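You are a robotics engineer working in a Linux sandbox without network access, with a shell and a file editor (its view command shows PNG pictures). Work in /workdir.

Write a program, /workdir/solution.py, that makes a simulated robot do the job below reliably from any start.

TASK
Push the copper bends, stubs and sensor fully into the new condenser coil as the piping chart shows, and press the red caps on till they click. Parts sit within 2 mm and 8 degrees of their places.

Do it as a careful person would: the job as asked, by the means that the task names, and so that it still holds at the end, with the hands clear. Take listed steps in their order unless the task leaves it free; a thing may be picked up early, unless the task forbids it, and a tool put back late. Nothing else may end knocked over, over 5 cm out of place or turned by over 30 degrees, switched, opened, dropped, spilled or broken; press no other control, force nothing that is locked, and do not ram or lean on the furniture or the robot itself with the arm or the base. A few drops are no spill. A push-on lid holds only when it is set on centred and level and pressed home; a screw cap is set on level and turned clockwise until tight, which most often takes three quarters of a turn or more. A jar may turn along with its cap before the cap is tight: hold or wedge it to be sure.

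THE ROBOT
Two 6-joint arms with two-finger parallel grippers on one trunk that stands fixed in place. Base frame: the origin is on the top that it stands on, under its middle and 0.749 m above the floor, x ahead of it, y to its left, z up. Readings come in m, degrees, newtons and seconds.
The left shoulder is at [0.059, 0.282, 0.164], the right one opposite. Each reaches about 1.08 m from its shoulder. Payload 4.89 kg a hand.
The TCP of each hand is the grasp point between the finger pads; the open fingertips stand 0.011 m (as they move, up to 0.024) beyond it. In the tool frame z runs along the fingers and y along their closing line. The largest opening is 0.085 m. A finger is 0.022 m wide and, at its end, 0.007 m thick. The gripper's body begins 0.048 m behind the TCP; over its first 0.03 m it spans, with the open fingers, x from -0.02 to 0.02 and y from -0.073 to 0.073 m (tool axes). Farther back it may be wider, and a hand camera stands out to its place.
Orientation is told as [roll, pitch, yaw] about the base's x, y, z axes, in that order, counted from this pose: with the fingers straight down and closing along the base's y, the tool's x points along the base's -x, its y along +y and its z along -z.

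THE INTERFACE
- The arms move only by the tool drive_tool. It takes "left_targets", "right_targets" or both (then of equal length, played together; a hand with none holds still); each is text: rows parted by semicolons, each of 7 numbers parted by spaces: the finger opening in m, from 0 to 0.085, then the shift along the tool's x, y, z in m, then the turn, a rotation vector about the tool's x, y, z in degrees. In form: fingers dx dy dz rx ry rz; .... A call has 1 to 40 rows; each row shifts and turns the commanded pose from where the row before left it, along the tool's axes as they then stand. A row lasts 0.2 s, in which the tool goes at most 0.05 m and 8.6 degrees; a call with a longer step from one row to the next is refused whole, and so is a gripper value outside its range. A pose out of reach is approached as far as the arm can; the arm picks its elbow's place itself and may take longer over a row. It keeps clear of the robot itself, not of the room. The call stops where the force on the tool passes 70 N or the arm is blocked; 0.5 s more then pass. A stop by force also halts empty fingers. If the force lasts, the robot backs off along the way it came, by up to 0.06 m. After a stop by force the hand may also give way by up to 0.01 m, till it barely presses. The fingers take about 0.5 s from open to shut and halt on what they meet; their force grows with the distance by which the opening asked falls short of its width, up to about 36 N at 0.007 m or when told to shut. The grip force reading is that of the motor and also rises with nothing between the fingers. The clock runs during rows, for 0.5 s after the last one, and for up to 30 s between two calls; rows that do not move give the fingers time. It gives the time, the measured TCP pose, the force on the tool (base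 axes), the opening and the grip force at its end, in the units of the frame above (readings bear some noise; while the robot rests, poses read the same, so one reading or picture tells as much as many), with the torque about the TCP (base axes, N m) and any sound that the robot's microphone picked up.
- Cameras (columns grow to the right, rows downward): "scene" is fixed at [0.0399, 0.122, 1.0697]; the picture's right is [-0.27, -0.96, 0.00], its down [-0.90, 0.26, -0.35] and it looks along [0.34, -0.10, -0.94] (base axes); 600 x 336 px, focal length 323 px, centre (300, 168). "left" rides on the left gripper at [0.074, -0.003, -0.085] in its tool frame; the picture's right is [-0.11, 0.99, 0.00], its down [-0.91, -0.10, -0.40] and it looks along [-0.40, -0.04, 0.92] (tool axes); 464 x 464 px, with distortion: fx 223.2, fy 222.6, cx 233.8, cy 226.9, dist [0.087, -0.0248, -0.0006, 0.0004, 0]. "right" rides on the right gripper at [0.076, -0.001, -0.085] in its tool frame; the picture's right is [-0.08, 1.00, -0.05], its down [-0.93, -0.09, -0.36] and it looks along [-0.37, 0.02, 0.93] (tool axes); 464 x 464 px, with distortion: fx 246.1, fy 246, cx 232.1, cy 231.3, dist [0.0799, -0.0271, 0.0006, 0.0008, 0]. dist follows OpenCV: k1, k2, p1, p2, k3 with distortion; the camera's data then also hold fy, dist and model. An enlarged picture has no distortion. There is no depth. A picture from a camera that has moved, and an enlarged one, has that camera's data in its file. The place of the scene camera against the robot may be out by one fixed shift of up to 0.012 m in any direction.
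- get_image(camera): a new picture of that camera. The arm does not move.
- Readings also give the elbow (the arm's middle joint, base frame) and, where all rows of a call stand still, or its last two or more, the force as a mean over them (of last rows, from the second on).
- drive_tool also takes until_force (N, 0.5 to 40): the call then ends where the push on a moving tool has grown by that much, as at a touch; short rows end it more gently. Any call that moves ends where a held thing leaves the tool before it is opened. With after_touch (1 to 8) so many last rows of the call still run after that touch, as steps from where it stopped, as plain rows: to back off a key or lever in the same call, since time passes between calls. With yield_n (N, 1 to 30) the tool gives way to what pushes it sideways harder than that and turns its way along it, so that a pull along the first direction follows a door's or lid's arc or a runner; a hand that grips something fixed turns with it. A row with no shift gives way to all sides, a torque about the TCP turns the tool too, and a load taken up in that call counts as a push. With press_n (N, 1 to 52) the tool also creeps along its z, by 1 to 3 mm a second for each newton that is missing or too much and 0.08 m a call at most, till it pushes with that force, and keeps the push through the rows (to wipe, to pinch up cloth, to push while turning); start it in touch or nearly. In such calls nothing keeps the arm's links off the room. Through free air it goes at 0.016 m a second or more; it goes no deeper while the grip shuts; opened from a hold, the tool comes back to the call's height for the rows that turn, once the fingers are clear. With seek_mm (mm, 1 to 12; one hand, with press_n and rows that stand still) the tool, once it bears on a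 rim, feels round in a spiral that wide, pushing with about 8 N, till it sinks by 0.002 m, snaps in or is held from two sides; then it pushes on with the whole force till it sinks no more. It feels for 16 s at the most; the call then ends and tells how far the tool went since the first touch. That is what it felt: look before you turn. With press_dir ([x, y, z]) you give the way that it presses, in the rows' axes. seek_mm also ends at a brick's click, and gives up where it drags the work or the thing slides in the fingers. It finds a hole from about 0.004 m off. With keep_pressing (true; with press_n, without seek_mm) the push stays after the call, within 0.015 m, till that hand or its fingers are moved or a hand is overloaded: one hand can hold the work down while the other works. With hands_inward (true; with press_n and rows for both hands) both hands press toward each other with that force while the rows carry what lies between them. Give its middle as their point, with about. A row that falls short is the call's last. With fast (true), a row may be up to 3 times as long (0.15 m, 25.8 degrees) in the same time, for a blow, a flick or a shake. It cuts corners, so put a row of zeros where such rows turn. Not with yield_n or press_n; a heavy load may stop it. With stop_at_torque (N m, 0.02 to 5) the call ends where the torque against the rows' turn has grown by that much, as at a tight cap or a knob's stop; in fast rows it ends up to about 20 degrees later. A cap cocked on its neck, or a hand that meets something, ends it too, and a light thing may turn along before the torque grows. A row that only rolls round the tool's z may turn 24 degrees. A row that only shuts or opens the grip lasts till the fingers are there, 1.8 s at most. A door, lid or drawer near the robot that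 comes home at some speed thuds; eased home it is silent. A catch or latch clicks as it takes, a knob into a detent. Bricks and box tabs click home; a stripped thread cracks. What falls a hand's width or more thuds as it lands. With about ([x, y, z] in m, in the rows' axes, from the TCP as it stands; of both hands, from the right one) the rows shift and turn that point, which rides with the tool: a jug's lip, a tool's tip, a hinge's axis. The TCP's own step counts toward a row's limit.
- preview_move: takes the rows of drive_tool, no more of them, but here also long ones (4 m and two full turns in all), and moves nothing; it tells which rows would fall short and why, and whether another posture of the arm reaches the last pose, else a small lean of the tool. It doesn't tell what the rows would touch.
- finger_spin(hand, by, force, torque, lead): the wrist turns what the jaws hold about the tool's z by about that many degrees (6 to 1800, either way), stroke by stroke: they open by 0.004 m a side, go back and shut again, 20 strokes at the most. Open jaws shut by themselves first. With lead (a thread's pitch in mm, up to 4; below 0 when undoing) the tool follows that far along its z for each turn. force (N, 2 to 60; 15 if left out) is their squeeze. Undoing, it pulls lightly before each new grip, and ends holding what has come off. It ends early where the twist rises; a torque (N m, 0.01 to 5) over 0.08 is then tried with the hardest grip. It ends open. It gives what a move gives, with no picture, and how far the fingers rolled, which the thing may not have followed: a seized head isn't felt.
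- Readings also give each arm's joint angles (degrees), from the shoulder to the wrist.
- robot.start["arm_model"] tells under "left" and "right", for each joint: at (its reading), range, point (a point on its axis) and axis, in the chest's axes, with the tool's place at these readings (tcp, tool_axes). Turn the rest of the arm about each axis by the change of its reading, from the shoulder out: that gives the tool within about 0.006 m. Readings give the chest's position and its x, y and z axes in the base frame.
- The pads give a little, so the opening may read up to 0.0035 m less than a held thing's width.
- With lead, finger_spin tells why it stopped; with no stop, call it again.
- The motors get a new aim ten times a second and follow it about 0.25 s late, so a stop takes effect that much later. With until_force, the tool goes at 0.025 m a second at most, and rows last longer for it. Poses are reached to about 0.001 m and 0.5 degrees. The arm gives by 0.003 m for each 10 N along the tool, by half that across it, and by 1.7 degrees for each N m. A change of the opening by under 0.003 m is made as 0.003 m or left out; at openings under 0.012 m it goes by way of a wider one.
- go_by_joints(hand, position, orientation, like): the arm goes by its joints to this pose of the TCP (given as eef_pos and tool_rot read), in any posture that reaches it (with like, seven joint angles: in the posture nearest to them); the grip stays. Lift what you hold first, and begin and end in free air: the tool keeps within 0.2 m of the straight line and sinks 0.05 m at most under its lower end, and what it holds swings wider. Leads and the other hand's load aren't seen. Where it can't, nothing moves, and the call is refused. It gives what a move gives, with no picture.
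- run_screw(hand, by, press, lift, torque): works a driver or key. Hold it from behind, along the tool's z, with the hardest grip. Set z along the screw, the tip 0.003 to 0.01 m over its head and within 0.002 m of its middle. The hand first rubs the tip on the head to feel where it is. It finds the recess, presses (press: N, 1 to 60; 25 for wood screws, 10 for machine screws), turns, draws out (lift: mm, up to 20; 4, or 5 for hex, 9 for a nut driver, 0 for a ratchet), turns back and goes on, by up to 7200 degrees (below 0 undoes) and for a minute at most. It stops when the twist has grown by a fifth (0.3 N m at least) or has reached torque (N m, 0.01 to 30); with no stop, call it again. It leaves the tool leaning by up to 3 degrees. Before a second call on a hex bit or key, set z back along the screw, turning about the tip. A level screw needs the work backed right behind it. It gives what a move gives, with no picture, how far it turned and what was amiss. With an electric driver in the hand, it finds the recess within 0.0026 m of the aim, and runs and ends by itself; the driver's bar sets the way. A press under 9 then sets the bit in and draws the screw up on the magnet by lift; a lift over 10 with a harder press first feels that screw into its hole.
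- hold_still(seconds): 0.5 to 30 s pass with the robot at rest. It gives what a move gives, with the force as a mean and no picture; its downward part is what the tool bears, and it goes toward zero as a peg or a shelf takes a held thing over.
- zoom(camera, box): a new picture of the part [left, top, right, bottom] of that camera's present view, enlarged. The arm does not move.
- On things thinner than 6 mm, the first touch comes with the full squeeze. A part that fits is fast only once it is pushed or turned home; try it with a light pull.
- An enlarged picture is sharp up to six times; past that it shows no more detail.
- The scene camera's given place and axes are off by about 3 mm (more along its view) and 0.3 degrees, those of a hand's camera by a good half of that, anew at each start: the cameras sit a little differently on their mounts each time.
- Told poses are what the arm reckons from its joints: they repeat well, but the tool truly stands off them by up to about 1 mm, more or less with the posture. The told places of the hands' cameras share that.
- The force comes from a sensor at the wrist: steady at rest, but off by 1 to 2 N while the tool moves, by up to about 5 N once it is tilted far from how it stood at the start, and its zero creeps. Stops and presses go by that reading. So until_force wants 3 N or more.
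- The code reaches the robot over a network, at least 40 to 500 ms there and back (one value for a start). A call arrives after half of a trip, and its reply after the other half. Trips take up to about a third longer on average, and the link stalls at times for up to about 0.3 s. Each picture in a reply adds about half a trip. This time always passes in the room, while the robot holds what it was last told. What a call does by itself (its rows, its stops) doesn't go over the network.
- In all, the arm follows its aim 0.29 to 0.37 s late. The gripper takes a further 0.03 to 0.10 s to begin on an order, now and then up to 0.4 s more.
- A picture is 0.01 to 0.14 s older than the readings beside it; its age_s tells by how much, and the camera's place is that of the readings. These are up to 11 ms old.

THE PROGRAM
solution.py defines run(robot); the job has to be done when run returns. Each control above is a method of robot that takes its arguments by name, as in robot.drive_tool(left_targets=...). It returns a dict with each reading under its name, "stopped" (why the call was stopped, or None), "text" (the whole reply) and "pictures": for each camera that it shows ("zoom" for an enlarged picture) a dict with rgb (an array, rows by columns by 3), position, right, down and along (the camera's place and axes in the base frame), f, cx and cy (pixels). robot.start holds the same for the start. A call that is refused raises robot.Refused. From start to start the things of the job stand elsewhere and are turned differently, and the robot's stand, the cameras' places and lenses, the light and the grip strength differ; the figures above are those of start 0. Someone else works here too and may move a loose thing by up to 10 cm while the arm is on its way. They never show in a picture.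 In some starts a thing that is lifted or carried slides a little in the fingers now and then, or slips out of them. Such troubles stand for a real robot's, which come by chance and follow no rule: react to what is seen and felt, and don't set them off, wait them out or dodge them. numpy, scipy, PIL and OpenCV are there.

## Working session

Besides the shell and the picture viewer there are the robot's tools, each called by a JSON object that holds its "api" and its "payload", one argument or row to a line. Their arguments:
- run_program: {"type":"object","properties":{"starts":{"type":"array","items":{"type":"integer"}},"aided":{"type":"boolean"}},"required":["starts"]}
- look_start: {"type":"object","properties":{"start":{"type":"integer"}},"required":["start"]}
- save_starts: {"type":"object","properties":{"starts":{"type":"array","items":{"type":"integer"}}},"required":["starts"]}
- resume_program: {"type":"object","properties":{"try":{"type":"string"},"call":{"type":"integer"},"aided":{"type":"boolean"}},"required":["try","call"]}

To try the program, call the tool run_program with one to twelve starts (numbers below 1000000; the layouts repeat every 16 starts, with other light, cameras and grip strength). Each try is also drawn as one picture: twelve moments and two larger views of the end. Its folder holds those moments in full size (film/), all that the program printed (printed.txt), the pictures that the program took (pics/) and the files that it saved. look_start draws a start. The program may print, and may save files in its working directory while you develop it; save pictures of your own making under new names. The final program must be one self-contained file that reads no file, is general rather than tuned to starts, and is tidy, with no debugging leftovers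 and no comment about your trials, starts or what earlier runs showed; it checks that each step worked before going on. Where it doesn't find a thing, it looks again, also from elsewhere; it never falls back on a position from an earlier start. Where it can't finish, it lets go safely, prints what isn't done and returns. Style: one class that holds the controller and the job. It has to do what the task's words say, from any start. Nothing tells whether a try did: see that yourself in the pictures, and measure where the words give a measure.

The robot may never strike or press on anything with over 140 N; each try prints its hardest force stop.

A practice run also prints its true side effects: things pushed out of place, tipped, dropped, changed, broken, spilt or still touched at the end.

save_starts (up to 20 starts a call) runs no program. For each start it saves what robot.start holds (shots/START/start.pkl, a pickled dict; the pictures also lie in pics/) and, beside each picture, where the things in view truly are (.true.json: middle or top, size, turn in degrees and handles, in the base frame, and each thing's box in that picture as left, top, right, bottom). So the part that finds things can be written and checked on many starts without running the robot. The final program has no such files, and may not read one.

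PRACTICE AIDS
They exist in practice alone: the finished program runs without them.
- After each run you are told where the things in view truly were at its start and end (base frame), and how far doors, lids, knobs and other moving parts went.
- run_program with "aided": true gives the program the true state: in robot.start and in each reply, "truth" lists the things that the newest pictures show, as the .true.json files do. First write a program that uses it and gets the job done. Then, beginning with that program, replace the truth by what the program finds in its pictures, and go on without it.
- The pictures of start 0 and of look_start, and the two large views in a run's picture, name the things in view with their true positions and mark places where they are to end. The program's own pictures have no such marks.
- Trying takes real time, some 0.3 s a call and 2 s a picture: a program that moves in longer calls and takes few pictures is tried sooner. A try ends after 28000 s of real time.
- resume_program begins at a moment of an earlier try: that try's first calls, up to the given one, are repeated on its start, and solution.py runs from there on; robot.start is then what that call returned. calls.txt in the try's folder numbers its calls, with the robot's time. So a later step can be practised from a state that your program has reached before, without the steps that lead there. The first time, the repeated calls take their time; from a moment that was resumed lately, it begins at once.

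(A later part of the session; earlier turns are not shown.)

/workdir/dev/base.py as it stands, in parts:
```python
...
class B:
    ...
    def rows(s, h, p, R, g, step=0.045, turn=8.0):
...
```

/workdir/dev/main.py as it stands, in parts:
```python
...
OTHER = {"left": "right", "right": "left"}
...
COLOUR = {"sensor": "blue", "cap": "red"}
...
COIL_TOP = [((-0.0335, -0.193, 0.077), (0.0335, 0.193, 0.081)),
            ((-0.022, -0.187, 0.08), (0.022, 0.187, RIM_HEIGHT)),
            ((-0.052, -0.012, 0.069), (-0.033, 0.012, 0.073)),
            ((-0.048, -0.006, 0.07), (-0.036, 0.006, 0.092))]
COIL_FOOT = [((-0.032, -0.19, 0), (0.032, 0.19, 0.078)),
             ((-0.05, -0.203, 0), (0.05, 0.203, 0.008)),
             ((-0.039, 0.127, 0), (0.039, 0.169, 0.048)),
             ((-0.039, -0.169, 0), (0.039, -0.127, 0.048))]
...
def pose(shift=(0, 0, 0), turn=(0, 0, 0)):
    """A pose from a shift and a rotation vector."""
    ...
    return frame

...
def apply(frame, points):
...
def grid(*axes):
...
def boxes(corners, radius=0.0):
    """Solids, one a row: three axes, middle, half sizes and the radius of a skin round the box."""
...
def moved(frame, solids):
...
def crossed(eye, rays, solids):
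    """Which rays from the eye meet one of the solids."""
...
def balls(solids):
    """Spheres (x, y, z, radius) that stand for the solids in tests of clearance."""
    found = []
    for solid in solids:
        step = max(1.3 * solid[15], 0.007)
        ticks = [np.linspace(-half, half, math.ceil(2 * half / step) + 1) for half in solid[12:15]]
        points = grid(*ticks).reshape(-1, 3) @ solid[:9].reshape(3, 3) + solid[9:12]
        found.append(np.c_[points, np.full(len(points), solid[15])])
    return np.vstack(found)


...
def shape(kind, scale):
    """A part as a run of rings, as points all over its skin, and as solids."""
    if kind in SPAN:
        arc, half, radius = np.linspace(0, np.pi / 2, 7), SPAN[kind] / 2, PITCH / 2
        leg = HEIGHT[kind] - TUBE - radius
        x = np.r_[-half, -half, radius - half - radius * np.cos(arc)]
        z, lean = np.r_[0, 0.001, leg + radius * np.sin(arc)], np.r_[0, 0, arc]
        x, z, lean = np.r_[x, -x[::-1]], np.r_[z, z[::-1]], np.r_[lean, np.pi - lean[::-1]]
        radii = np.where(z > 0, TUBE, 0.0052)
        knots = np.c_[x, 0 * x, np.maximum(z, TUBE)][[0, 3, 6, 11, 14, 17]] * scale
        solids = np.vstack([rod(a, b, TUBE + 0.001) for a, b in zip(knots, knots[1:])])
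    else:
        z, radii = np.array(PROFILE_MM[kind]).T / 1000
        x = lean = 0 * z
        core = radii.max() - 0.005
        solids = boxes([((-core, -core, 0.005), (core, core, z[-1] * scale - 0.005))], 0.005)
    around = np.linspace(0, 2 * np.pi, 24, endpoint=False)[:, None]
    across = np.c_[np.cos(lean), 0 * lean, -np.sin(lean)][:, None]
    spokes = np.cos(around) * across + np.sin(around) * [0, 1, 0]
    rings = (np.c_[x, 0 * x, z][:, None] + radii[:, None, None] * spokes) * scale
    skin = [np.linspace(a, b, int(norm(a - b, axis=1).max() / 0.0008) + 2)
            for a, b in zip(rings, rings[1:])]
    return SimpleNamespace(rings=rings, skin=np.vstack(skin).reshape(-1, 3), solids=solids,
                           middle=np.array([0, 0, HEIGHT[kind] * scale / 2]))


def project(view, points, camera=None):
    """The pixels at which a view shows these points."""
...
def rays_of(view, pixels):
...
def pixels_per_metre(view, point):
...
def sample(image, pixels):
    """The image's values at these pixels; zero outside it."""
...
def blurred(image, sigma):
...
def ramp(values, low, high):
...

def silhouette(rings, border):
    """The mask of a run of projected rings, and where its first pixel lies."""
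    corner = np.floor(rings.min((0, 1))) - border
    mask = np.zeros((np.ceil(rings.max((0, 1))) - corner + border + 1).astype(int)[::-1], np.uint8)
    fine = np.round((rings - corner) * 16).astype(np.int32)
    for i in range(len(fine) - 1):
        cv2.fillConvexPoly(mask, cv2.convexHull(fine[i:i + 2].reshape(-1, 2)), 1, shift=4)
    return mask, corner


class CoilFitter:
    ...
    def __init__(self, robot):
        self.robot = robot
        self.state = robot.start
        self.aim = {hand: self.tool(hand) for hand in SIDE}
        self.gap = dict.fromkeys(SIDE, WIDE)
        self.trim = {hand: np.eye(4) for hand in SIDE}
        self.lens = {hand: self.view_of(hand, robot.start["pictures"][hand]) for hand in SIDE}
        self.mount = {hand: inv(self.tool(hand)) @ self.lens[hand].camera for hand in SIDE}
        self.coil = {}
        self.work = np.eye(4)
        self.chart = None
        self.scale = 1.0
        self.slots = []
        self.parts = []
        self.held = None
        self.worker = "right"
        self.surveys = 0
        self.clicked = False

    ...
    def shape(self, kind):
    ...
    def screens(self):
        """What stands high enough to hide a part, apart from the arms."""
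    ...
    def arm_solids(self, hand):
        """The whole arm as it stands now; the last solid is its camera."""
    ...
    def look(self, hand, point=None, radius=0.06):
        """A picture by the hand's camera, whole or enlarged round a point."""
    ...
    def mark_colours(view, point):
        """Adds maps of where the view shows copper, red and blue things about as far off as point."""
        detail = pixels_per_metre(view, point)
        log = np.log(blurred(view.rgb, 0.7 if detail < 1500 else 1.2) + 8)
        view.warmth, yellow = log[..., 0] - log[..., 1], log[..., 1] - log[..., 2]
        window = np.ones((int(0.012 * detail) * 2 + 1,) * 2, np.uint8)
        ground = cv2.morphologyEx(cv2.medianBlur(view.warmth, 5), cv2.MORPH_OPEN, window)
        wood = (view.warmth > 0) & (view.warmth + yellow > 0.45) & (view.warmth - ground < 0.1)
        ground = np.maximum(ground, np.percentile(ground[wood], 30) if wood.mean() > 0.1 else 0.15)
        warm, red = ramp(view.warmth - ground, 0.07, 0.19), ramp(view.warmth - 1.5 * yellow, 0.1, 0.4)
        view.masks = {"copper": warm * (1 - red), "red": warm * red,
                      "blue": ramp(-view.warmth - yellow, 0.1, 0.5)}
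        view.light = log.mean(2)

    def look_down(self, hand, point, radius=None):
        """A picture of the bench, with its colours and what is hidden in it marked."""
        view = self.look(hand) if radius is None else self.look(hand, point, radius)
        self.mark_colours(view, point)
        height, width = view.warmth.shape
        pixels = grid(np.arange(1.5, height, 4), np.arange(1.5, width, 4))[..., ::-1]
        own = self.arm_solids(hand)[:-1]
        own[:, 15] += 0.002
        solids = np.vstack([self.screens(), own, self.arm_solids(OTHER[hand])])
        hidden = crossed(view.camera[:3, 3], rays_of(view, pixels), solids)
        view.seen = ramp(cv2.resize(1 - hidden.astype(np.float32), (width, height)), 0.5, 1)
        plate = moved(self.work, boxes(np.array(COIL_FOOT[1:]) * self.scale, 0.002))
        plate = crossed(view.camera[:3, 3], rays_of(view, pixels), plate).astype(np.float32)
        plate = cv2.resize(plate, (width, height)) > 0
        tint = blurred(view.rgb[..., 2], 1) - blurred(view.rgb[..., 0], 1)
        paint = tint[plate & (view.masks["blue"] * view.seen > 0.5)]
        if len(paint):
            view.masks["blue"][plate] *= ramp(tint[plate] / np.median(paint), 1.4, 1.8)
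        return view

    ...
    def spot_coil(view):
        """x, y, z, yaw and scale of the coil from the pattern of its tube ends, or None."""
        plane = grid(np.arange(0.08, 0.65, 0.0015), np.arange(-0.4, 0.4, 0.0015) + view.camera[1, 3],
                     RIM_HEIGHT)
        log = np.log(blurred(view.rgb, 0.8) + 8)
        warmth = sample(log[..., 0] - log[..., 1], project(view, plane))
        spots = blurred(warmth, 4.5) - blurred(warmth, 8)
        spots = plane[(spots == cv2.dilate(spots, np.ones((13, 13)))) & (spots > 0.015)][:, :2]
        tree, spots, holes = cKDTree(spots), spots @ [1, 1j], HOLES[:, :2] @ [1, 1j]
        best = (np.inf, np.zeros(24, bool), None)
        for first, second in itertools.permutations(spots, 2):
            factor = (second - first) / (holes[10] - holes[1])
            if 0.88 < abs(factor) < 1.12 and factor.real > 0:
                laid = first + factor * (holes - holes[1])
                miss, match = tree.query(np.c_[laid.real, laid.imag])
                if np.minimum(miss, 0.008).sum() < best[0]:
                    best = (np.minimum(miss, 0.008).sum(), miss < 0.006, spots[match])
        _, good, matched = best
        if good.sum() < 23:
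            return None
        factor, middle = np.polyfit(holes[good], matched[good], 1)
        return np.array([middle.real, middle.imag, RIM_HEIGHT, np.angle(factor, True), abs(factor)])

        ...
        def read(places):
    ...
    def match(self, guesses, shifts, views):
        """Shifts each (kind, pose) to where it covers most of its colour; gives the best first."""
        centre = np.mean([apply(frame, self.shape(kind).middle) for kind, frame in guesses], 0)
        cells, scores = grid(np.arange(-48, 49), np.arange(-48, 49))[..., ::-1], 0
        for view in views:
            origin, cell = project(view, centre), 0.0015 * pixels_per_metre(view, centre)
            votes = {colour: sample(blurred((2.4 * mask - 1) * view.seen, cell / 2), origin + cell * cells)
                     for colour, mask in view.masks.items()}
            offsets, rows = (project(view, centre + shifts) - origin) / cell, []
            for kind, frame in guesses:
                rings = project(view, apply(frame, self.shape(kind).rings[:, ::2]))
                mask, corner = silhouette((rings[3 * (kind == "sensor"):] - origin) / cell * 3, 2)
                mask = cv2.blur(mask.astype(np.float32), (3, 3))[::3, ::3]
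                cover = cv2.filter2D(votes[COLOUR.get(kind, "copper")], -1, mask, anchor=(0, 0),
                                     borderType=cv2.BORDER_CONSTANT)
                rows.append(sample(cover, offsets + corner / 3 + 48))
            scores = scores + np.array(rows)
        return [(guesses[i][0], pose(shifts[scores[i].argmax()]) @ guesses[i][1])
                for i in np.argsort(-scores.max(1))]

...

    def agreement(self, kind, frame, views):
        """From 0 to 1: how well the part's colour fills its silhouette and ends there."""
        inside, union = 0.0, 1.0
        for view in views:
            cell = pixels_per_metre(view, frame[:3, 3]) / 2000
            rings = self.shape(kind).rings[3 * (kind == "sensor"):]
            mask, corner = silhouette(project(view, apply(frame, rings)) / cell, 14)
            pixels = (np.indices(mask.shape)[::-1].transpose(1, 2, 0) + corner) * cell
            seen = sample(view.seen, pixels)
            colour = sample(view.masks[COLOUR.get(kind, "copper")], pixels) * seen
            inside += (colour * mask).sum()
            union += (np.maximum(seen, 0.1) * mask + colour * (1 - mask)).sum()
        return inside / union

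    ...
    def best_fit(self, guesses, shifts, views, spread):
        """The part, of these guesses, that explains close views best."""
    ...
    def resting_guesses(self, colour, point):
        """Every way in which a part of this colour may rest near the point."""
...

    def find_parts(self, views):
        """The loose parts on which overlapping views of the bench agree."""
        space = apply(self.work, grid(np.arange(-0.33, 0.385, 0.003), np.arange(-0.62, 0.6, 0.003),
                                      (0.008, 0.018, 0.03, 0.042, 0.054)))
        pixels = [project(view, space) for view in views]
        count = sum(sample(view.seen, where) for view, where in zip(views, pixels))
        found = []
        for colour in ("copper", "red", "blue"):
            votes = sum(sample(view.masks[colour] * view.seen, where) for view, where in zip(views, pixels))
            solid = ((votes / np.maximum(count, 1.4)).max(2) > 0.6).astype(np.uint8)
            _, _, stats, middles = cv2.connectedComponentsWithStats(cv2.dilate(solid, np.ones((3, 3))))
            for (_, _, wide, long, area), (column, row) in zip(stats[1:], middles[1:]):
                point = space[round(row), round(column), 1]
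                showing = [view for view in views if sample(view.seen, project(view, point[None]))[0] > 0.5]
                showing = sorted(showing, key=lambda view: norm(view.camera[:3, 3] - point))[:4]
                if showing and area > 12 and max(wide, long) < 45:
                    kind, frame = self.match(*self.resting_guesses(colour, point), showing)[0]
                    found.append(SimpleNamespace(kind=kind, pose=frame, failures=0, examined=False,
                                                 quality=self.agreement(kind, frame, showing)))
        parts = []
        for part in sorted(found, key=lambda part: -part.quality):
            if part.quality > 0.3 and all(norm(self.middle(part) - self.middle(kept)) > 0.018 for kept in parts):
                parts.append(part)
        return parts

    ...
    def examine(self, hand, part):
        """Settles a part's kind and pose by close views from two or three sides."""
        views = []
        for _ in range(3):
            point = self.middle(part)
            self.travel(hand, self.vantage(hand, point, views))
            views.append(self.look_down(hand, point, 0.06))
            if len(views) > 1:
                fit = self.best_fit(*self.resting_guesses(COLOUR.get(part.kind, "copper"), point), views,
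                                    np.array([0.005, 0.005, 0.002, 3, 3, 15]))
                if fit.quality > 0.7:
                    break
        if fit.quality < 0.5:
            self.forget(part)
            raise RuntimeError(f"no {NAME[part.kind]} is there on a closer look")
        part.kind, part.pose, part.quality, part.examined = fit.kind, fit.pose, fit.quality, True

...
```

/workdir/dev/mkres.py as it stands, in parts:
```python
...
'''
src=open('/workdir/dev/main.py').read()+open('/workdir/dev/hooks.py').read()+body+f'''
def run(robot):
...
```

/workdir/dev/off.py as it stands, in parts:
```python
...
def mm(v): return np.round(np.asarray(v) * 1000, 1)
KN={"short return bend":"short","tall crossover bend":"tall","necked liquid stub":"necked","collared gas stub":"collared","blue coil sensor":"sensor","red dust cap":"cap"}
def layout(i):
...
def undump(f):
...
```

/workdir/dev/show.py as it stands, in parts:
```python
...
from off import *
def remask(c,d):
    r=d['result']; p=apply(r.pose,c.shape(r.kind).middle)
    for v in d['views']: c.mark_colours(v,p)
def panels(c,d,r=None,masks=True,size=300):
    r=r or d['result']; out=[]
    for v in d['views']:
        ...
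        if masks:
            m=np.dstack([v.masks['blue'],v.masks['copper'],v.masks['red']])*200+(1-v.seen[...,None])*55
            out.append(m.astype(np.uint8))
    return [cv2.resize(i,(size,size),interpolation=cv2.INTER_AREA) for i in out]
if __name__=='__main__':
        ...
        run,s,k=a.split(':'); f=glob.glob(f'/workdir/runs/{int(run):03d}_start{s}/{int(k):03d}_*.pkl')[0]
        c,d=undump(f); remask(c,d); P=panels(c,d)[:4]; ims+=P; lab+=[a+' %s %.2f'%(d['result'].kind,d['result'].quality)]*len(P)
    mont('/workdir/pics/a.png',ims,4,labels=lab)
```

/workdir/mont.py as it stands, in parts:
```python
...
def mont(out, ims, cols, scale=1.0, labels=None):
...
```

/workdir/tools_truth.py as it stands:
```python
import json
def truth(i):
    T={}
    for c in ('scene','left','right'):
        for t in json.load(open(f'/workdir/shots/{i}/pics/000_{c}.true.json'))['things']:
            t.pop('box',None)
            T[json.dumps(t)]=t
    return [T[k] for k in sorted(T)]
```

View /workdir/pics/a.png

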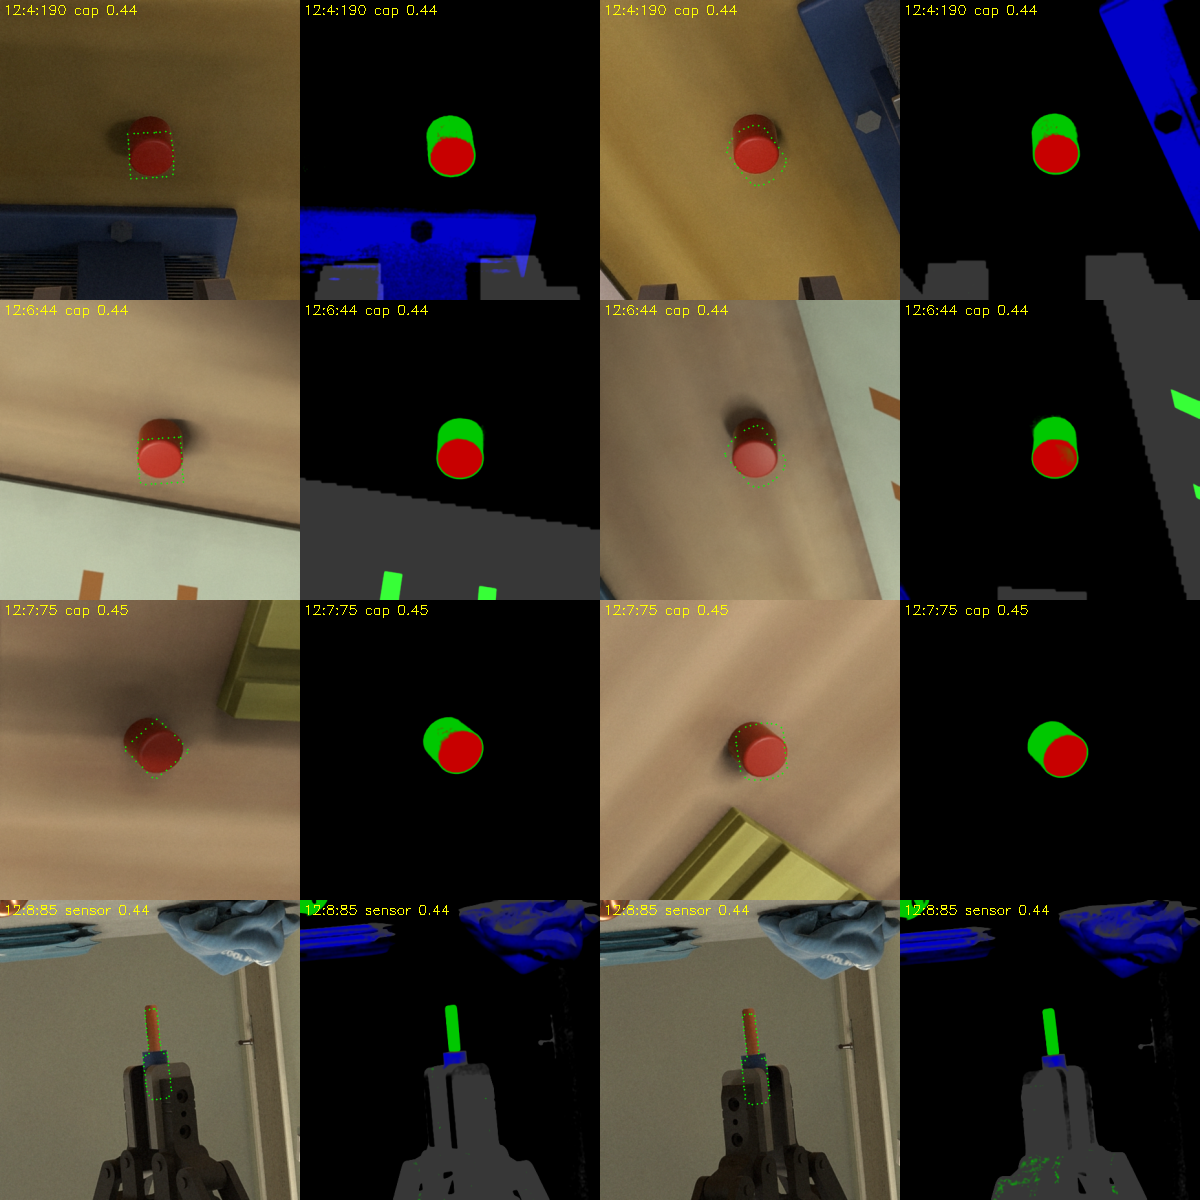

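```bash
cd /workdir/runs && for s in 1 2 5 7 8; do echo "== $s"; grep -B4 -E "is not in the fingers" 012_start$s/log.txt | grep -v -e SETDOWN -e "^--" | cut -c1-125; done; grep -h "held " 012*/log.txt | python3 -c "
import sys,re,numpy as np
for l in sys.stdin:
    m=re.findall(r'\[([^\]]*)\]',l)
    if len(m)>2 and 'foot moved' in l:
        a=np.array(m[0].split(),float);b=np.array(m[1].split(),float)
        if abs(a[0])>2.5 or abs(b).max()>3: print(l[:140].rstrip())
" | head -20; sed -n '/call 106/,/call 131/p' 012_start1/log.txt | cut -c1-130
```

```text
== 1
  picked 11.2 t 1349.9
   STOP call 720 stopped in row 4 (left hand): the held thing left the tool; the commanded pose is now the measured one
SETBACK the left hand was held up call 720 t 1351.3 ['handle', 'handle', 'measure_held', 'travel', 'go']
SETBACK the sensor is not in the fingers call 722 t 1358.5 ['recover', 'put_aside', 'set_down', 'set_down', 'check_grip']
== 2
  press cap right from [ 0.6 -0.2  0.4] to [ 0.7 -1.1 -0.1] [-3.0, 2.5, 50.2] click
HANDLE cap [279.5 368.9   8.5] call 1110 t 2227.7 cpu 51
  fit 107 2 q 0.86 cap at [280.1 369.    4.9] tilt 0.8 ERR [ 0.1  0.  -0.1] truetilt 0
  pick left w 17.7 cost 0.1 tooltilt 15 room 8.1 q [-29. -18. 155. 122.  86.  17.] call 1114
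SETBACK the cap is not in the fingers call 1119 t 2244.7 ['handle', 'handle', 'pick', 'pick', 'check_grip']
== 5
   STOP call 514 stopped in row 4 (right hand): the held thing left the tool; the commanded pose is now the measured one
   NOTE call 514 t 949.1 ['heard: thud']
SETBACK the right hand was held up call 514 t 949.1 ['handle', 'handle', 'measure_held', 'travel', 'go']
SETBACK the collared stub is not in the fingers call 516 t 956.5 ['recover', 'put_aside', 'set_down', 'set_down', 'check_grip
== 7
  pick left w 6.1 cost -0.3 tooltilt 1 room 10.5 q [ 27.  18. 117. 135.  91.  26.] call 485
   STOP call 491 stopped in row 5 (left hand): the held thing left the tool; the commanded pose is now the measured one
SETBACK the left hand was held up call 491 t 848.1 ['handle', 'handle', 'pick', 'pick', 'go']
SETBACK the necked stub is not in the fingers call 493 t 851.5 ['recover', 'put_aside', 'set_down', 'set_down', 'check_grip']
== 8
   STOP call 220 stopped in row 12 (right hand): the held thing left the tool; the commanded pose is now the measured one
   NOTE call 220 t 432.6 ['heard: thud']
SETBACK the right hand was held up call 220 t 432.6 ['handle', 'handle', 'measure_held', 'travel', 'go']
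SETBACK the short bend is not in the fingers call 221 t 435.7 ['recover', 'put_aside', 'set_down', 'set_down', 'check_grip']
   STOP call 756 stopped in row 9 (right hand): the held thing left the tool; the commanded pose is now the measured one
   NOTE call 756 t 1406.0 ['heard: thud']
SETBACK the right hand was held up call 756 t 1406.0 ['handle', 'handle', 'measure_held', 'travel', 'go']
SETBACK the sensor is not in the fingers call 757 t 1409.3 ['recover', 'put_aside', 'set_down', 'set_down', 'check_grip']
  held 15 q 0.91 foot moved [194.9 260.4 -44.5] [-136.8   82.6   37.9] short at [402.3  94.9 100.2] tilt 165.4
  held 18 q 0.96 foot moved [210.1 120.7 -45.8] [-52.3 141.9  14.6] short at [468.4 -83.7 134.4] tilt 179.7
  held 27 q 0.77 foot moved [-2.1  0.4  2. ] [-0.4 -6.2  0.4] short at [443.4  16.2 207.8] tilt 6.3 ERR [-0.6  0.2 -4.2] truetilt 3 dyaw -0.
  held 31 q 0.83 foot moved [-1.7 -1.2 -1. ] [ 1.6 -4.1  1. ] short at [450.2 -62.6 209.7] tilt 4.7 ERR [ 0.2  0.4 -1.3] truetilt 4 dyaw -1.
  held 23 q 0.80 foot moved [ 0.3 -0.6  0.7] [0.9 3.6 0.3] short at [ 422.7 -113.1  202. ] tilt 26.2 ERR [ 0.7 -1.1 -2. ] truetilt 29 dyaw 0
  held 18 q 0.28 foot moved [-3.8  0.3 -2.1] [-0.6 -8.4  0.4] short at [443.4   7.8 227.8] tilt 8.4 ERR [ 0.4 -0.2  0.8] truetilt 1 dyaw -0.
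  held 24 q 0.85 foot moved [ 2.9 -0.8  5.3] [ 1.8 11.8 -0.3] short at [434.2  13.6 202.1] tilt 3.6 ERR [ 0.2  0.6 -5.9] truetilt 4 dyaw -0.
  held 36 q 0.80 foot moved [-2.4  0.6  1.1] [-0.6 -4.7 -0.7] short at [442.4 -67.8 205. ] tilt 4.7 ERR [ 0.4  0.2 -2. ] truetilt 1 dyaw 0.4
  held 40 q 0.81 foot moved [-1.8  0.2  0.3] [-0.2 -3.7 -0.7] short at [441.8 -68.2 206.1] tilt 3.2 ERR [-0.2 -0.2 -1.9] truetilt 0 dyaw 0.3
  held 120 q 0.44 foot moved [-0.   0.  -0.5] [ -0.  -20.4   0. ] cap at [434.9   9.6 214.7] tilt 35.2 ERR [-3.1 -2.4 -0.3] truetilt 15
  held 123 q 0.79 foot moved [-0.9  0.4 -0.4] [-0.3 -3.9 -0.1] cap at [442.4 -68.8 216.1] tilt 4.1 ERR [ 0.4 -0.8  0.1] truetilt 0
  held 11 q 0.90 foot moved [ 1.6  0.3 -1.9] [-0.4  3.6  0.1] short at [397.2 -63.  211.7] tilt 3.3 ERR [ 0.2 -0.  -0.3] truetilt 3 dyaw 0.1
  held 15 q 0.87 foot moved [-0.9 -0.7 -1.1] [ 1.2 -3.1  0.3] short at [ 394.4 -142.3  211.8] tilt 3.4 ERR [ 0.4 -1.3 -1.2] truetilt 4 dyaw
  held 109 q 0.59 foot moved [4.5 0.1 2.9] [ 0.1 -6.7 -0. ] cap at [391.5 -58.4 214.2] tilt 51.5 ERR [-2.5  1.6  0.2] truetilt 45
  held 111 q 0.57 foot moved [ 0.7  0.1 -0.5] [-0.1  5.2 -0.1] cap at [390.5 -67.1 215.4] tilt 46.3 ERR [-2.5 -2.1  0.4] truetilt 46
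  held 121 q 0.38 foot moved [277.7 378.1 -23.1] [-128.2   76.4   51.7] cap at [  4.1 818.6 140.2] tilt 89.8
  held 122 q 0.43 foot moved [282.6 359.1 -19.1] [ 90.4 109.2 -36.7] cap at [-13.6 631.5  60. ] tilt 86.5
  held 125 q 0.48 foot moved [448.8  82.1 -14.7] [-61.2 124.6  24.5] cap at [  83.2 -169.3  137.6] tilt 89.9
  held 126 q 0.46 foot moved [446.3  84.4 -15.8] [-90.9 110.9  35.3] cap at [ 855.3 -125.6   19.6] tilt 88.4
  held 129 q 0.48 foot moved [ 265.5 -311.1  -14. ] [-36.3 130.3  15.3] cap at [894.2 302.5 117.8] tilt 75.1
  SETDOWN [ 491.7 -140.2   -1.1] upright call 106
  feel [-0.1  0.6  0.9] [-0.3, 0.8, 0.0]
HANDLE short [616.4 345.5  16.5] call 111 t 203.7 cpu 12
  fit 12 2 q 0.95 short at [616.4 343.9  16.8] tilt 1.2 ERR [-1.6  0.9 -1.2] truetilt 0 dyaw 0.3
  pick left w 11.6 cost 1.8 tooltilt 31 room 1.3 q [  6.  25. 121. 163. 117.  56.] call 115
  picked 11.7 t 224.4
SETBACK the left hand has no clear way call 122 t 228.1 ['handle', 'handle', 'measure_held', 'travel']
  SETDOWN [ 659.5 -226.4   -1.1] upright call 123
SETBACK the left hand has no clear way call 123 t 229.7 ['recover', 'put_aside', 'set_down', 'set_down', 'travel']
HANDLE short [212.7 260.2  20.5] call 123 t 229.7 cpu 14
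  held 15 q 0.91 foot moved [194.9 260.4 -44.5] [-136.8   82.6   37.9] short at [402.3  94.9 100.2] tilt 165.4
  pick left w 11.6 cost -0.6 tooltilt 1 room 7.2 q [ 10. -35. 159. 124.  91. -52.] call 127
   NOTE call 128 t 239.6 ['heard: thud']
   NOTE call 131 t 250.6 ["left hand out of reach, approached as far as the arm can: row 2 (row 2: the arm would meet the robot's 
```

```bash
cd /workdir && cat > dev/ed.py <<'E'
class Ed:
    def __init__(s,f='/workdir/dev/main.py'): s.f=f; s.s=open(f).read()
    def rep(s,a,b,n=1):
        assert s.s.count(a)==n,(s.s.count(a),a); s.s=s.s.replace(a,b)
    def span(s,a,b,new):
        assert s.s.count(a)==1,(s.s.count(a),a); i=s.s.index(a); j=s.s.index(b,i+len(a)); s.s=s.s[:i]+new+s.s[j:]
    def fn(s,name,new):
        """replace the def (with its decorators) of this name"""
        import ast
        n=[n for n in ast.walk(ast.parse(s.s)) if isinstance(n,ast.FunctionDef) and n.name==name and (n.col_offset==4)==(new.startswith('    ') or new=='') and n.col_offset<=4]
        assert len(n)==1,(name,len(n)); n=n[0]; L=s.s.split('\n')
        a=min([n.lineno]+[d.lineno for d in n.decorator_list])-1
        L[a:n.end_lineno+(new=='')]=new.rstrip('\n').split('\n') if new else []; s.s='\n'.join(L)
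    def save(s):
        compile(s.s,s.f,'exec'); open(s.f,'w').write(s.s)
E
cd dev && cp main.py main_v1.py && python3 - <<'E'
from ed import Ed
e=Ed()
e.rep('''    return SimpleNamespace(rings=rings, skin=np.vstack(skin).reshape(-1, 3), solids=solids,
''','''    pieces = {"warm": rings[:3], "blue": rings[3:]} if kind == "sensor" else {"warm": rings}
    return SimpleNamespace(rings=rings, pieces=pieces, skin=np.vstack(skin).reshape(-1, 3), solids=solids,
''')
e.rep('''        view.masks = {"copper": warm * (1 - red), "red": warm * red,
                      "blue": ramp(-view.warmth - yellow, 0.1, 0.5)}
''','''        view.masks = {"warm": warm, "red": warm * red, "blue": ramp(-view.warmth - yellow, 0.05, 0.35)}
''')
e.span('''            for kind, frame in guesses:
                rings = project(''','''            scores = scores + np''','''            for kind, frame in guesses:
                rows.append(0)
                for colour, rings in self.shape(kind).pieces.items():
                    rings = project(view, apply(frame, rings[:, ::2]))
                    mask, corner = silhouette((rings - origin) / cell * 3, 2)
                    mask = cv2.blur(mask.astype(np.float32), (3, 3))[::3, ::3]
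                    cover = cv2.filter2D(votes[colour], -1, mask, anchor=(0, 0), borderType=cv2.BORDER_CONSTANT)
                    rows[-1] += sample(cover, offsets + corner / 3 + 48)
''')
e.fn('agreement','''    def agreement(self, kind, frame, views):
        """From 0 to 1: how well the part's colours fill its silhouette and end there."""
        inside, union, body = 0.0, 1.0, self.shape(kind)
        for view in views:
            cell = pixels_per_metre(view, frame[:3, 3]) / 2000
            mask, corner = silhouette(project(view, apply(frame, body.rings)) / cell, 14)
            pixels = (np.indices(mask.shape)[::-1].transpose(1, 2, 0) + corner) * cell
            seen = sample(view.seen, pixels)
            colour = np.max([sample(view.masks[name], pixels) for name in body.pieces], 0) * seen
            inside += (colour * mask).sum()
            union += (np.maximum(seen, 0.1) * mask + colour * (1 - mask)).sum()
        return inside / union
''')
# coil spotting: the end plate has to lie under the pattern
e.span('''        best = (np.inf, np.zeros(24, bool), None)''','''        return np.array([middle.real''','''        margins = grid((-0.028, 0.028), np.linspace(-0.186, 0.186, 49)).reshape(-1, 2) @ [1, 1j]
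        tint, fits = log[..., 0] - log[..., 2] - 1, []
        for first, second in itertools.permutations(spots, 2):
            factor = (second - first) / (holes[10] - holes[1])
            if 0.88 < abs(factor) < 1.12 and factor.real > 0:
                laid = first + factor * (holes - holes[1])
                miss, match = tree.query(np.c_[laid.real, laid.imag])
                good = miss < 0.006
                if good.sum() >= 20:
                    factor, middle = np.polyfit(holes[good], spots[match][good], 1)
                    plate = middle + factor * margins
                    plate = np.c_[plate.real, plate.imag, np.full(len(plate), COIL_TOP[0][1][2])]
                    fits.append((sample(tint, project(view, plate)).mean() - good.sum() / 100, good.sum(), factor, middle))
        _, count, factor, middle = min(fits, key=lambda fit: fit[0], default=(0, 0, 0, 0))
        if count < 23:
            return None
''')
e.save()
E
cat > t3.py <<'E'
"""regression: coil spotting and close fits"""
from off import *
from show import remask
from multiprocessing import Pool
def true(d,c,kind,p):
    L=[t for t in d['truth'] if t['name'] in KN]
    t=min(L,key=lambda t:norm(t['centre']-p),default=None)
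    return t if t and norm(t['centre']-p)<.025 else None
def one(f):
    c,d=undump(f); remask(c,d); r0=d['result']
    pt=np.mean([apply(fr,c.shape(k).middle) for k,fr in d['guesses']],0)
    r=c.fit_resting(COLOUR.get(r0.kind,'copper'),pt,d['views'])
    p=c.middle(r); t=true(d,c,r.kind,p)
    return f[8:-8],r.kind,round(float(r.quality),2),mm(p),round(float(np.degrees(np.arccos(np.clip(r.pose[2,2],-1,1))))),t
if __name__=='__main__':
    fs=sorted(sum((glob.glob(f'../runs/{a}/*_fit.pkl') for a in sys.argv[1:]),[])); Q={}; done=set()
    for f,k,q,p,tilt,t in Pool(2).imap(one,fs):
        key=(f[:-4],k,tuple(np.round(p[:2]/20)))
        if t is None: Q.setdefault('none '+k,[]).append(q)
        else: Q.setdefault(k,[]).append(q)
        if key in done: continue
        if t is None:
            if q>.55: print(f,k,q,p,tilt,'NO TRUTH'); done.add(key)
        elif KN[t['name']]!=k or norm(p-mm(t['centre']))>2.3 or abs(min(tilt,180-tilt)-min(t['tilt'],180-t['tilt']))>4 or q<.7: print(f,k,q,p-mm(t['centre']),tilt,t['tilt'],KN[t['name']]); done.add(key)
    for k in sorted(Q): print(k,len(Q[k]),np.percentile(Q[k],[0,10,50,90,100]))
E
python3 - <<'E'
from ed import Ed
e=Ed()
e.rep('''                fit = self.best_fit(*self.resting_guesses(COLOUR.get(part.kind, "copper"), point), views,
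                                    np.array([0.005, 0.005, 0.002, 3, 3, 15]))
''','''                fit = self.fit_resting(COLOUR.get(part.kind, "copper"), point, views)
''')
e.rep('''    def find_parts(self''','''    def fit_resting(self, colour, point, views):
        return self.best_fit(*self.resting_guesses(colour, point), views, np.array([0.005, 0.005, 0.002, 5, 5, 15]))

    def find_parts(self''')
e.save()
from off import *
for f in sorted(glob.glob('../runs/012_*/001_coil.pkl')):
    c,d=undump(f); print(f[8:20],mm(c.spot_coil(d['views'][0])-d['coil'])[:2],end='; ')
E
time python3 t3.py '012_*' 010_start0
```

```text
012_start1/0 [0. 0.]; 012_start10/ [0. 0.]; 012_start11/ [0. 0.]; 012_start12/ [0. 0.]; 012_start2/0 [0. 0.]; 012_start3/0 [0. 0.]; 012_start4/0 [ -2.5 -29.3]; 012_start5/0 [0. 0.]; 012_start6/0 [0. 0.]; 012_start7/0 [0. 0.]; 012_start8/0 [0. 0.]; 012_start9/0 [0. 0.]; 010_start0/037 sensor 0.52 [-0.1 -0.6  0.4] 0 0 sensor
010_start0/054 sensor 0.8 [ 1.5 -1.3  2.7] 93 90 sensor
012_start1/051 short 0.93 [-1.6  1.9 -0.3] 91 90 short
012_start12/037 sensor 0.67 [0.5 0.1 0.6] 0 0 sensor
012_start4/187 cap 0.93 [ 449.8 -245.     2.4] 0 NO TRUTH
012_start6/039 collared 0.62 [ 0.4  1.7 -2.6] 2 0 collared
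012_start6/042 sensor 0.67 [ 0.4 -0.1  0.8] 1 0 sensor
012_start7/062 collared 0.58 [ 1.1 -0.9 -0.6] 2 0 collared
012_start7/067 collared 0.58 [-0.2  0.4 -1.4] 2 0 collared
cap 58 [0.9  0.92 0.93 0.94 0.95]
collared 21 [0.58 0.62 0.79 0.84 0.94]
necked 26 [0.79 0.81 0.86 0.9  0.91]
none cap 38 [0.    0.288 0.395 0.615 0.94 ]
none collared 1 [0.3 0.3 0.3 0.3 0.3]
none necked 7 [0.27  0.276 0.31  0.324 0.33 ]
none sensor 12 [0.33  0.344 0.395 0.409 0.41 ]
sensor 36 [0.52  0.765 0.82  0.885 0.92 ]
short 158 [0.82  0.861 0.95  0.96  0.96 ]
tall 29 [0.8  0.89 0.93 0.96 0.96]
real	0m47.302s
user	1m32.605s
sys	0m0.660s
```

```bash
cd /workdir/dev && python3 - <<'E'
from ed import Ed
e=Ed('show.py')
e.rep("    return [cv2.resize(i,(size,size),interpolation=cv2.INTER_AREA) for i in out]","""        ctr=pts.mean(0); k=size/(CROP*pixels_per_metre(v,r.pose[:3,3])); A=np.array([[k,0,size/2-k*ctr[0]],[0,k,size/2-k*ctr[1]]])
        out[-1]=cv2.warpAffine(out[-1],A,(size,size)); out[-2]=cv2.warpAffine(v.rgb[...,::-1].copy(),A,(size,size))
        for q in pts[::2]@A[:,:2].T+A[:,2]:
            for j in (-1,-2): cv2.circle(out[j],tuple(int(x+.5) for x in q),0,(255,255,255),-1)
    return out""")
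e.rep("v.masks['copper']","v.masks['warm']")
e.rep("def remask","CROP=float(os.environ.get('CROP',.065))\ndef remask")
e.rep("P=panels(c,d)[:4]","\n        if os.environ.get('REFIT') and '_fit' in f: d['result']=c.fit_resting(COLOUR.get(d['result'].kind,'copper'),c.middle(d['result']),d['views'])\n        P=panels(c,d)[:4]")
e.save()
E
REFIT=1 python3 show.py 10:0:37 12:12:37 12:6:39 12:7:62
```

```text
(no output)
```

View /workdir/pics/a.png

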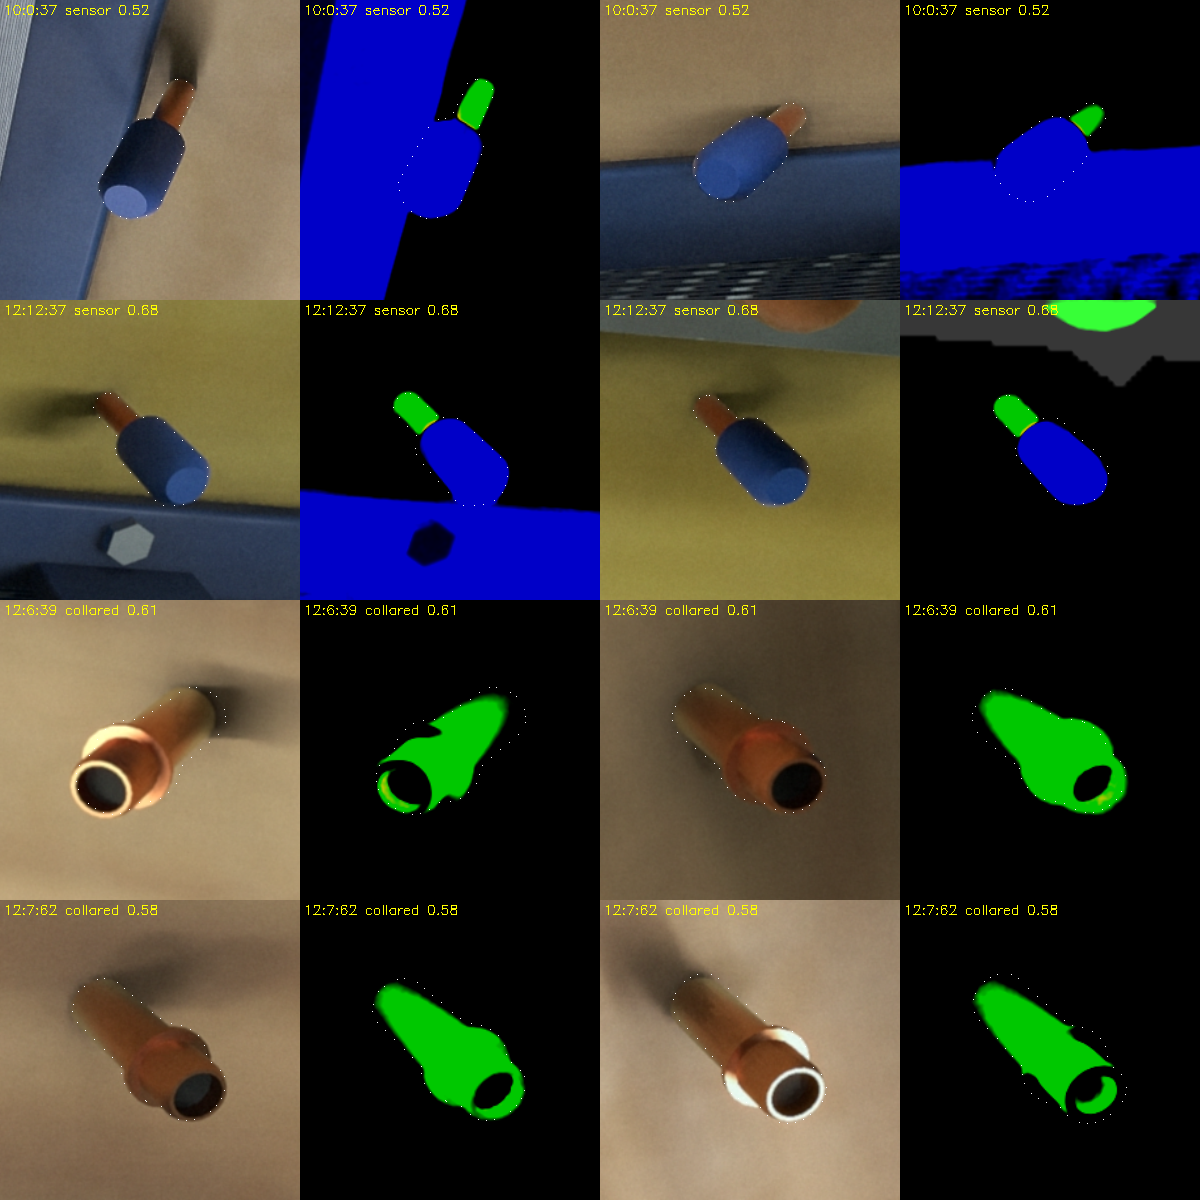

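```bash
cd /workdir/dev && python3 - <<'E'
from ed import Ed
e=Ed()
e.fn('look_down','''    def mark_parts(self, view, point):
        """Marks the colours, with a tube's gleams and dark bore, but without the coil's blue foot."""
        self.mark_colours(view, point)
        warm, blue, detail = view.masks["warm"], view.masks["blue"], pixels_per_metre(view, point)
        gleam = ramp(cv2.morphologyEx(view.light, cv2.MORPH_TOPHAT, disc(0.005 * detail)), 0.2, 0.35)
        whole = np.maximum(warm, gleam * cv2.dilate(warm, disc(0.0025 * detail)) * (1 - blue))
        view.masks["warm"] = cv2.morphologyEx(whole, cv2.MORPH_CLOSE, disc(0.0045 * detail))
        added = view.masks["warm"] - warm
        view.warmth += added * np.maximum(view.ground + 0.2 - view.warmth, 0)
        plate = shown(view, moved(self.work, boxes(np.array(COIL_FOOT) * self.scale, 0.002))) > 0
        tint = blurred(view.rgb[..., 2], 1) - blurred(view.rgb[..., 0], 1)
        paint = tint[plate & (blue * view.seen > 0.5)]
        if len(paint):
            blue[plate] *= ramp(tint[plate] / np.percentile(paint, 70), 1.3, 1.7)

    def look_down(self, hand, point, radius=None):
        """A picture of the bench, with its parts and what is hidden in it marked."""
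        view = self.look(hand) if radius is None else self.look(hand, point, radius)
        own = self.arm_solids(hand)[:-1]
        own[:, 15] += 0.002
        view.seen = ramp(shown(view, np.vstack([self.screens(), own, self.arm_solids(OTHER[hand])])), 0.5, 0)
        self.mark_parts(view, point)
        return view
''')
e.rep('''def silhouette(''','''def disc(radius):
    return cv2.getStructuringElement(cv2.MORPH_ELLIPSE, (2 * round(radius) + 1,) * 2)


def shown(view, solids):
    """The mask of where the solids lie in a view."""
    height, width = view.rgb.shape[:2]
    pixels = grid(np.arange(1.5, height, 4), np.arange(1.5, width, 4))[..., ::-1]
    hit = crossed(view.camera[:3, 3], rays_of(view, pixels), solids)
    return cv2.resize(hit.astype(np.float32), (width, height))


def silhouette(''')
e.rep("        view.light = log.mean(2)","        view.light, view.ground = log.mean(2), ground")
e.span('''        found = []
        for colour in ("copper", "red", "blue"):''','''        parts = []
''','''        shares = {name: (sum(sample(view.masks[name] * view.seen, where) for view, where in zip(views, pixels))
                         / np.maximum(count, 1.4)).max(2) for name in views[0].masks}
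        found = []
        for name in ("warm", "blue"):
            solid = cv2.dilate((shares[name] > 0.6).astype(np.uint8), np.ones((3, 3)))
            blobs, labels, stats, middles = cv2.connectedComponentsWithStats(solid)
            for blob in range(1, blobs):
                point = space[round(middles[blob, 1]), round(middles[blob, 0]), 1]
                colour = name if name == "blue" else "red" if shares["red"][labels == blob].max() > 0.5 else "copper"
                showing = [view for view in views if sample(view.seen, project(view, point[None]))[0] > 0.5]
                showing = sorted(showing, key=lambda view: norm(view.camera[:3, 3] - point))[:4]
                if showing and stats[blob, 4] > 12 and stats[blob, 2:4].max() < 45:
                    kind, frame = self.match(*self.resting_guesses(colour, point), showing)[0]
                    found.append(SimpleNamespace(kind=kind, pose=frame, failures=0, examined=False,
                                                 quality=self.agreement(kind, frame, showing)))
''')
e.save()
e=Ed('show.py'); e.rep("c.mark_colours(v,p)","(c.mark_colours if c.held else c.mark_parts)(v,p)"); e.save()
E
cat > t4.py <<'E'
"""regression: first surveys"""
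from off import *
from multiprocessing import Pool
def one(f):
    s=int(f.split('start')[1].split('/')[0]); c,d=undump(f)
    for v in d['views']: c.mark_parts(v,v.camera[:3,3]*[1,1,0]+[.075,0,0])
    P=c.find_parts(d['views']); L=layout(s); o=[]; lo=1
    for p in P:
        t=min(L,key=lambda t:norm(t['centre']-c.middle(p))); e=c.middle(p)-t['centre']; w=apply(inv(c.work),c.middle(p))
        if norm(e)<.02:
            lo=min(lo,p.quality)
            if norm(e)>.007 or KN[t['name']]!=p.kind or (p.pose[2,2]<.5)!=(t['tilt']>45): o.append(f"{KN[t['name']]}->{p.kind}{'(lying)'*int(p.pose[2,2]<.5)} {p.quality:.2f} e{norm(e)*1000:.0f}")
        elif w[1]<.42: o.append(f"+{p.kind} {p.quality:.2f} {np.round(w[:2]*1000)}")
    o+=[f"MISS {KN[t['name']]} {np.round(apply(inv(c.work),t['centre'])[:2]*1000)}" for t in L if min(norm(t['centre']-c.middle(p)) for p in P)>.02]
    return f'{s}: n{len(P)}/{len(L)} lo {lo:.2f} '+'; '.join(o)
if __name__=='__main__':
    fs=[sorted(glob.glob(d+'/*_survey.pkl'))[:1] for a in sys.argv[1:] for d in sorted(glob.glob('../runs/'+a))]
    for r in Pool(2).imap(one,sum(fs,[])): print(r)
E
python3 t3.py '012_*' 010_start0; python3 t4.py '012_*' 010_start0
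```

```text
010_start0/054 sensor 0.81 [ 1.7 -1.4  3. ] 93 90 sensor
012_start1/051 short 0.93 [-1.7  1.9 -0.4] 91 90 short
012_start2/023 short 0.78 [-0.7 -0.3 -0.8] 9 15 short
012_start4/187 cap 0.93 [ 449.8 -245.     2.4] 0 NO TRUTH
012_start5/055 collared 0.53 [-0.4 -0.5  6.6] 2 1 collared
012_start5/097 cap 0.81 [ 0.1 -0.4 -0.4] 91 0 cap
012_start5/100 cap 0.72 [ 1.   0.3 -0.7] 90 0 cap
012_start6/042 sensor 0.67 [ 0.3 -0.   0.8] 1 0 sensor
012_start7/068 collared 0.67 [ 1.4 -0.1  2.1] 2 0 collared
cap 58 [0.72  0.897 0.93  0.94  0.95 ]
collared 21 [0.53 0.7  0.83 0.86 0.95]
necked 26 [0.77  0.785 0.82  0.9   0.91 ]
none cap 38 [0.    0.292 0.41  0.615 0.94 ]
none collared 1 [0.31 0.31 0.31 0.31 0.31]
none necked 7 [0.27  0.282 0.3   0.33  0.36 ]
none sensor 12 [0.33  0.345 0.39  0.409 0.42 ]
sensor 36 [0.67  0.8   0.82  0.895 0.92 ]
short 158 [0.78  0.877 0.94  0.96  0.96 ]
tall 29 [0.7   0.838 0.92  0.96  0.96 ]
1: n18/17 lo 0.58 cap->cap(lying) 0.83 e1; cap->cap(lying) 0.80 e2; collared->necked 0.66 e4; +tall 0.44 [ 248. -346.]; MISS necked [ 225. -364.]
12: n18/17 lo 0.43 cap->cap(lying) 0.80 e4; cap->cap(lying) 0.77 e1
2: n20/16 lo 0.58 cap->cap(lying) 0.83 e2; cap->cap(lying) 0.80 e4; +sensor 0.68 [-124. -178.]
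4: n21/17 lo 0.50 cap->cap(lying) 0.78 e1; cap->cap(lying) 0.77 e1; +necked 0.61 [  45. -310.]; +sensor 0.40 [ -25. -211.]; +sensor 0.33 [  41. -201.]; MISS short [-86. 216.]
5: n20/16 lo 0.68 cap->cap(lying) 0.77 e1; cap->cap(lying) 0.74 e4; +sensor 0.60 [-109.  142.]
6: n19/17 lo 0.48 cap->cap(lying) 0.82 e4; cap->cap(lying) 0.79 e4; collared->necked 0.68 e4; collared->necked 0.68 e4; MISS short [-119. -267.]
7: n20/17 lo 0.57 cap->cap(lying) 0.82 e2; cap->cap(lying) 0.81 e5; collared->necked 0.63 e6; collared->necked 0.59 e5
8: n19/17 lo 0.57 cap->cap(lying) 0.80 e1
0: n20/17 lo 0.54 cap->cap(lying) 0.82 e1; cap->cap(lying) 0.80 e1; collared->necked 0.65 e5; collared->necked 0.62 e5
```

```bash
cd /workdir/dev && cat > show2.py <<'E'
"""show2.py run:start:x:y (coil frame mm) : survey crops"""
from off import *
ims=[]
for a in sys.argv[1:]:
    run,s,x,y=a.split(':')[:4]; k=int((a.split(':')+[0])[4]); c,d=undump(sorted(glob.glob(f'../runs/{int(run):03d}_start{s}/*_survey.pkl'))[k])
    p=apply(c.work,(float(x)/1000,float(y)/1000,.02))
    V=sorted(d['views'],key=lambda v:norm(v.camera[:3,3]-p)-sample(v.seen,project(v,p[None]))[0])[:3]
    for v in V:
        c.mark_parts(v,v.camera[:3,3]*[1,1,0]+[.075,0,0]); q=project(v,p); k=3.; A=np.array([[k,0,100-k*q[0]],[0,k,100-k*q[1]]])
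        m=(np.dstack([v.masks['blue'],v.masks['warm'],v.masks['red']])*200+(1-v.seen[...,None])*55).astype(np.uint8)
        ims+=[cv2.warpAffine(i,A,(200,200)) for i in (v.rgb[...,::-1].copy(),m)]
mont('../pics/a.png',ims,6)
E
python3 show2.py 12:1:235:-355 12:4:-86:216 12:6:-119:-267 12:4:45:-310; cp ../pics/a.png ../pics/b.png; REFIT=1 python3 show.py 12:5:55 12:5:97
```

```text
(no output)
```

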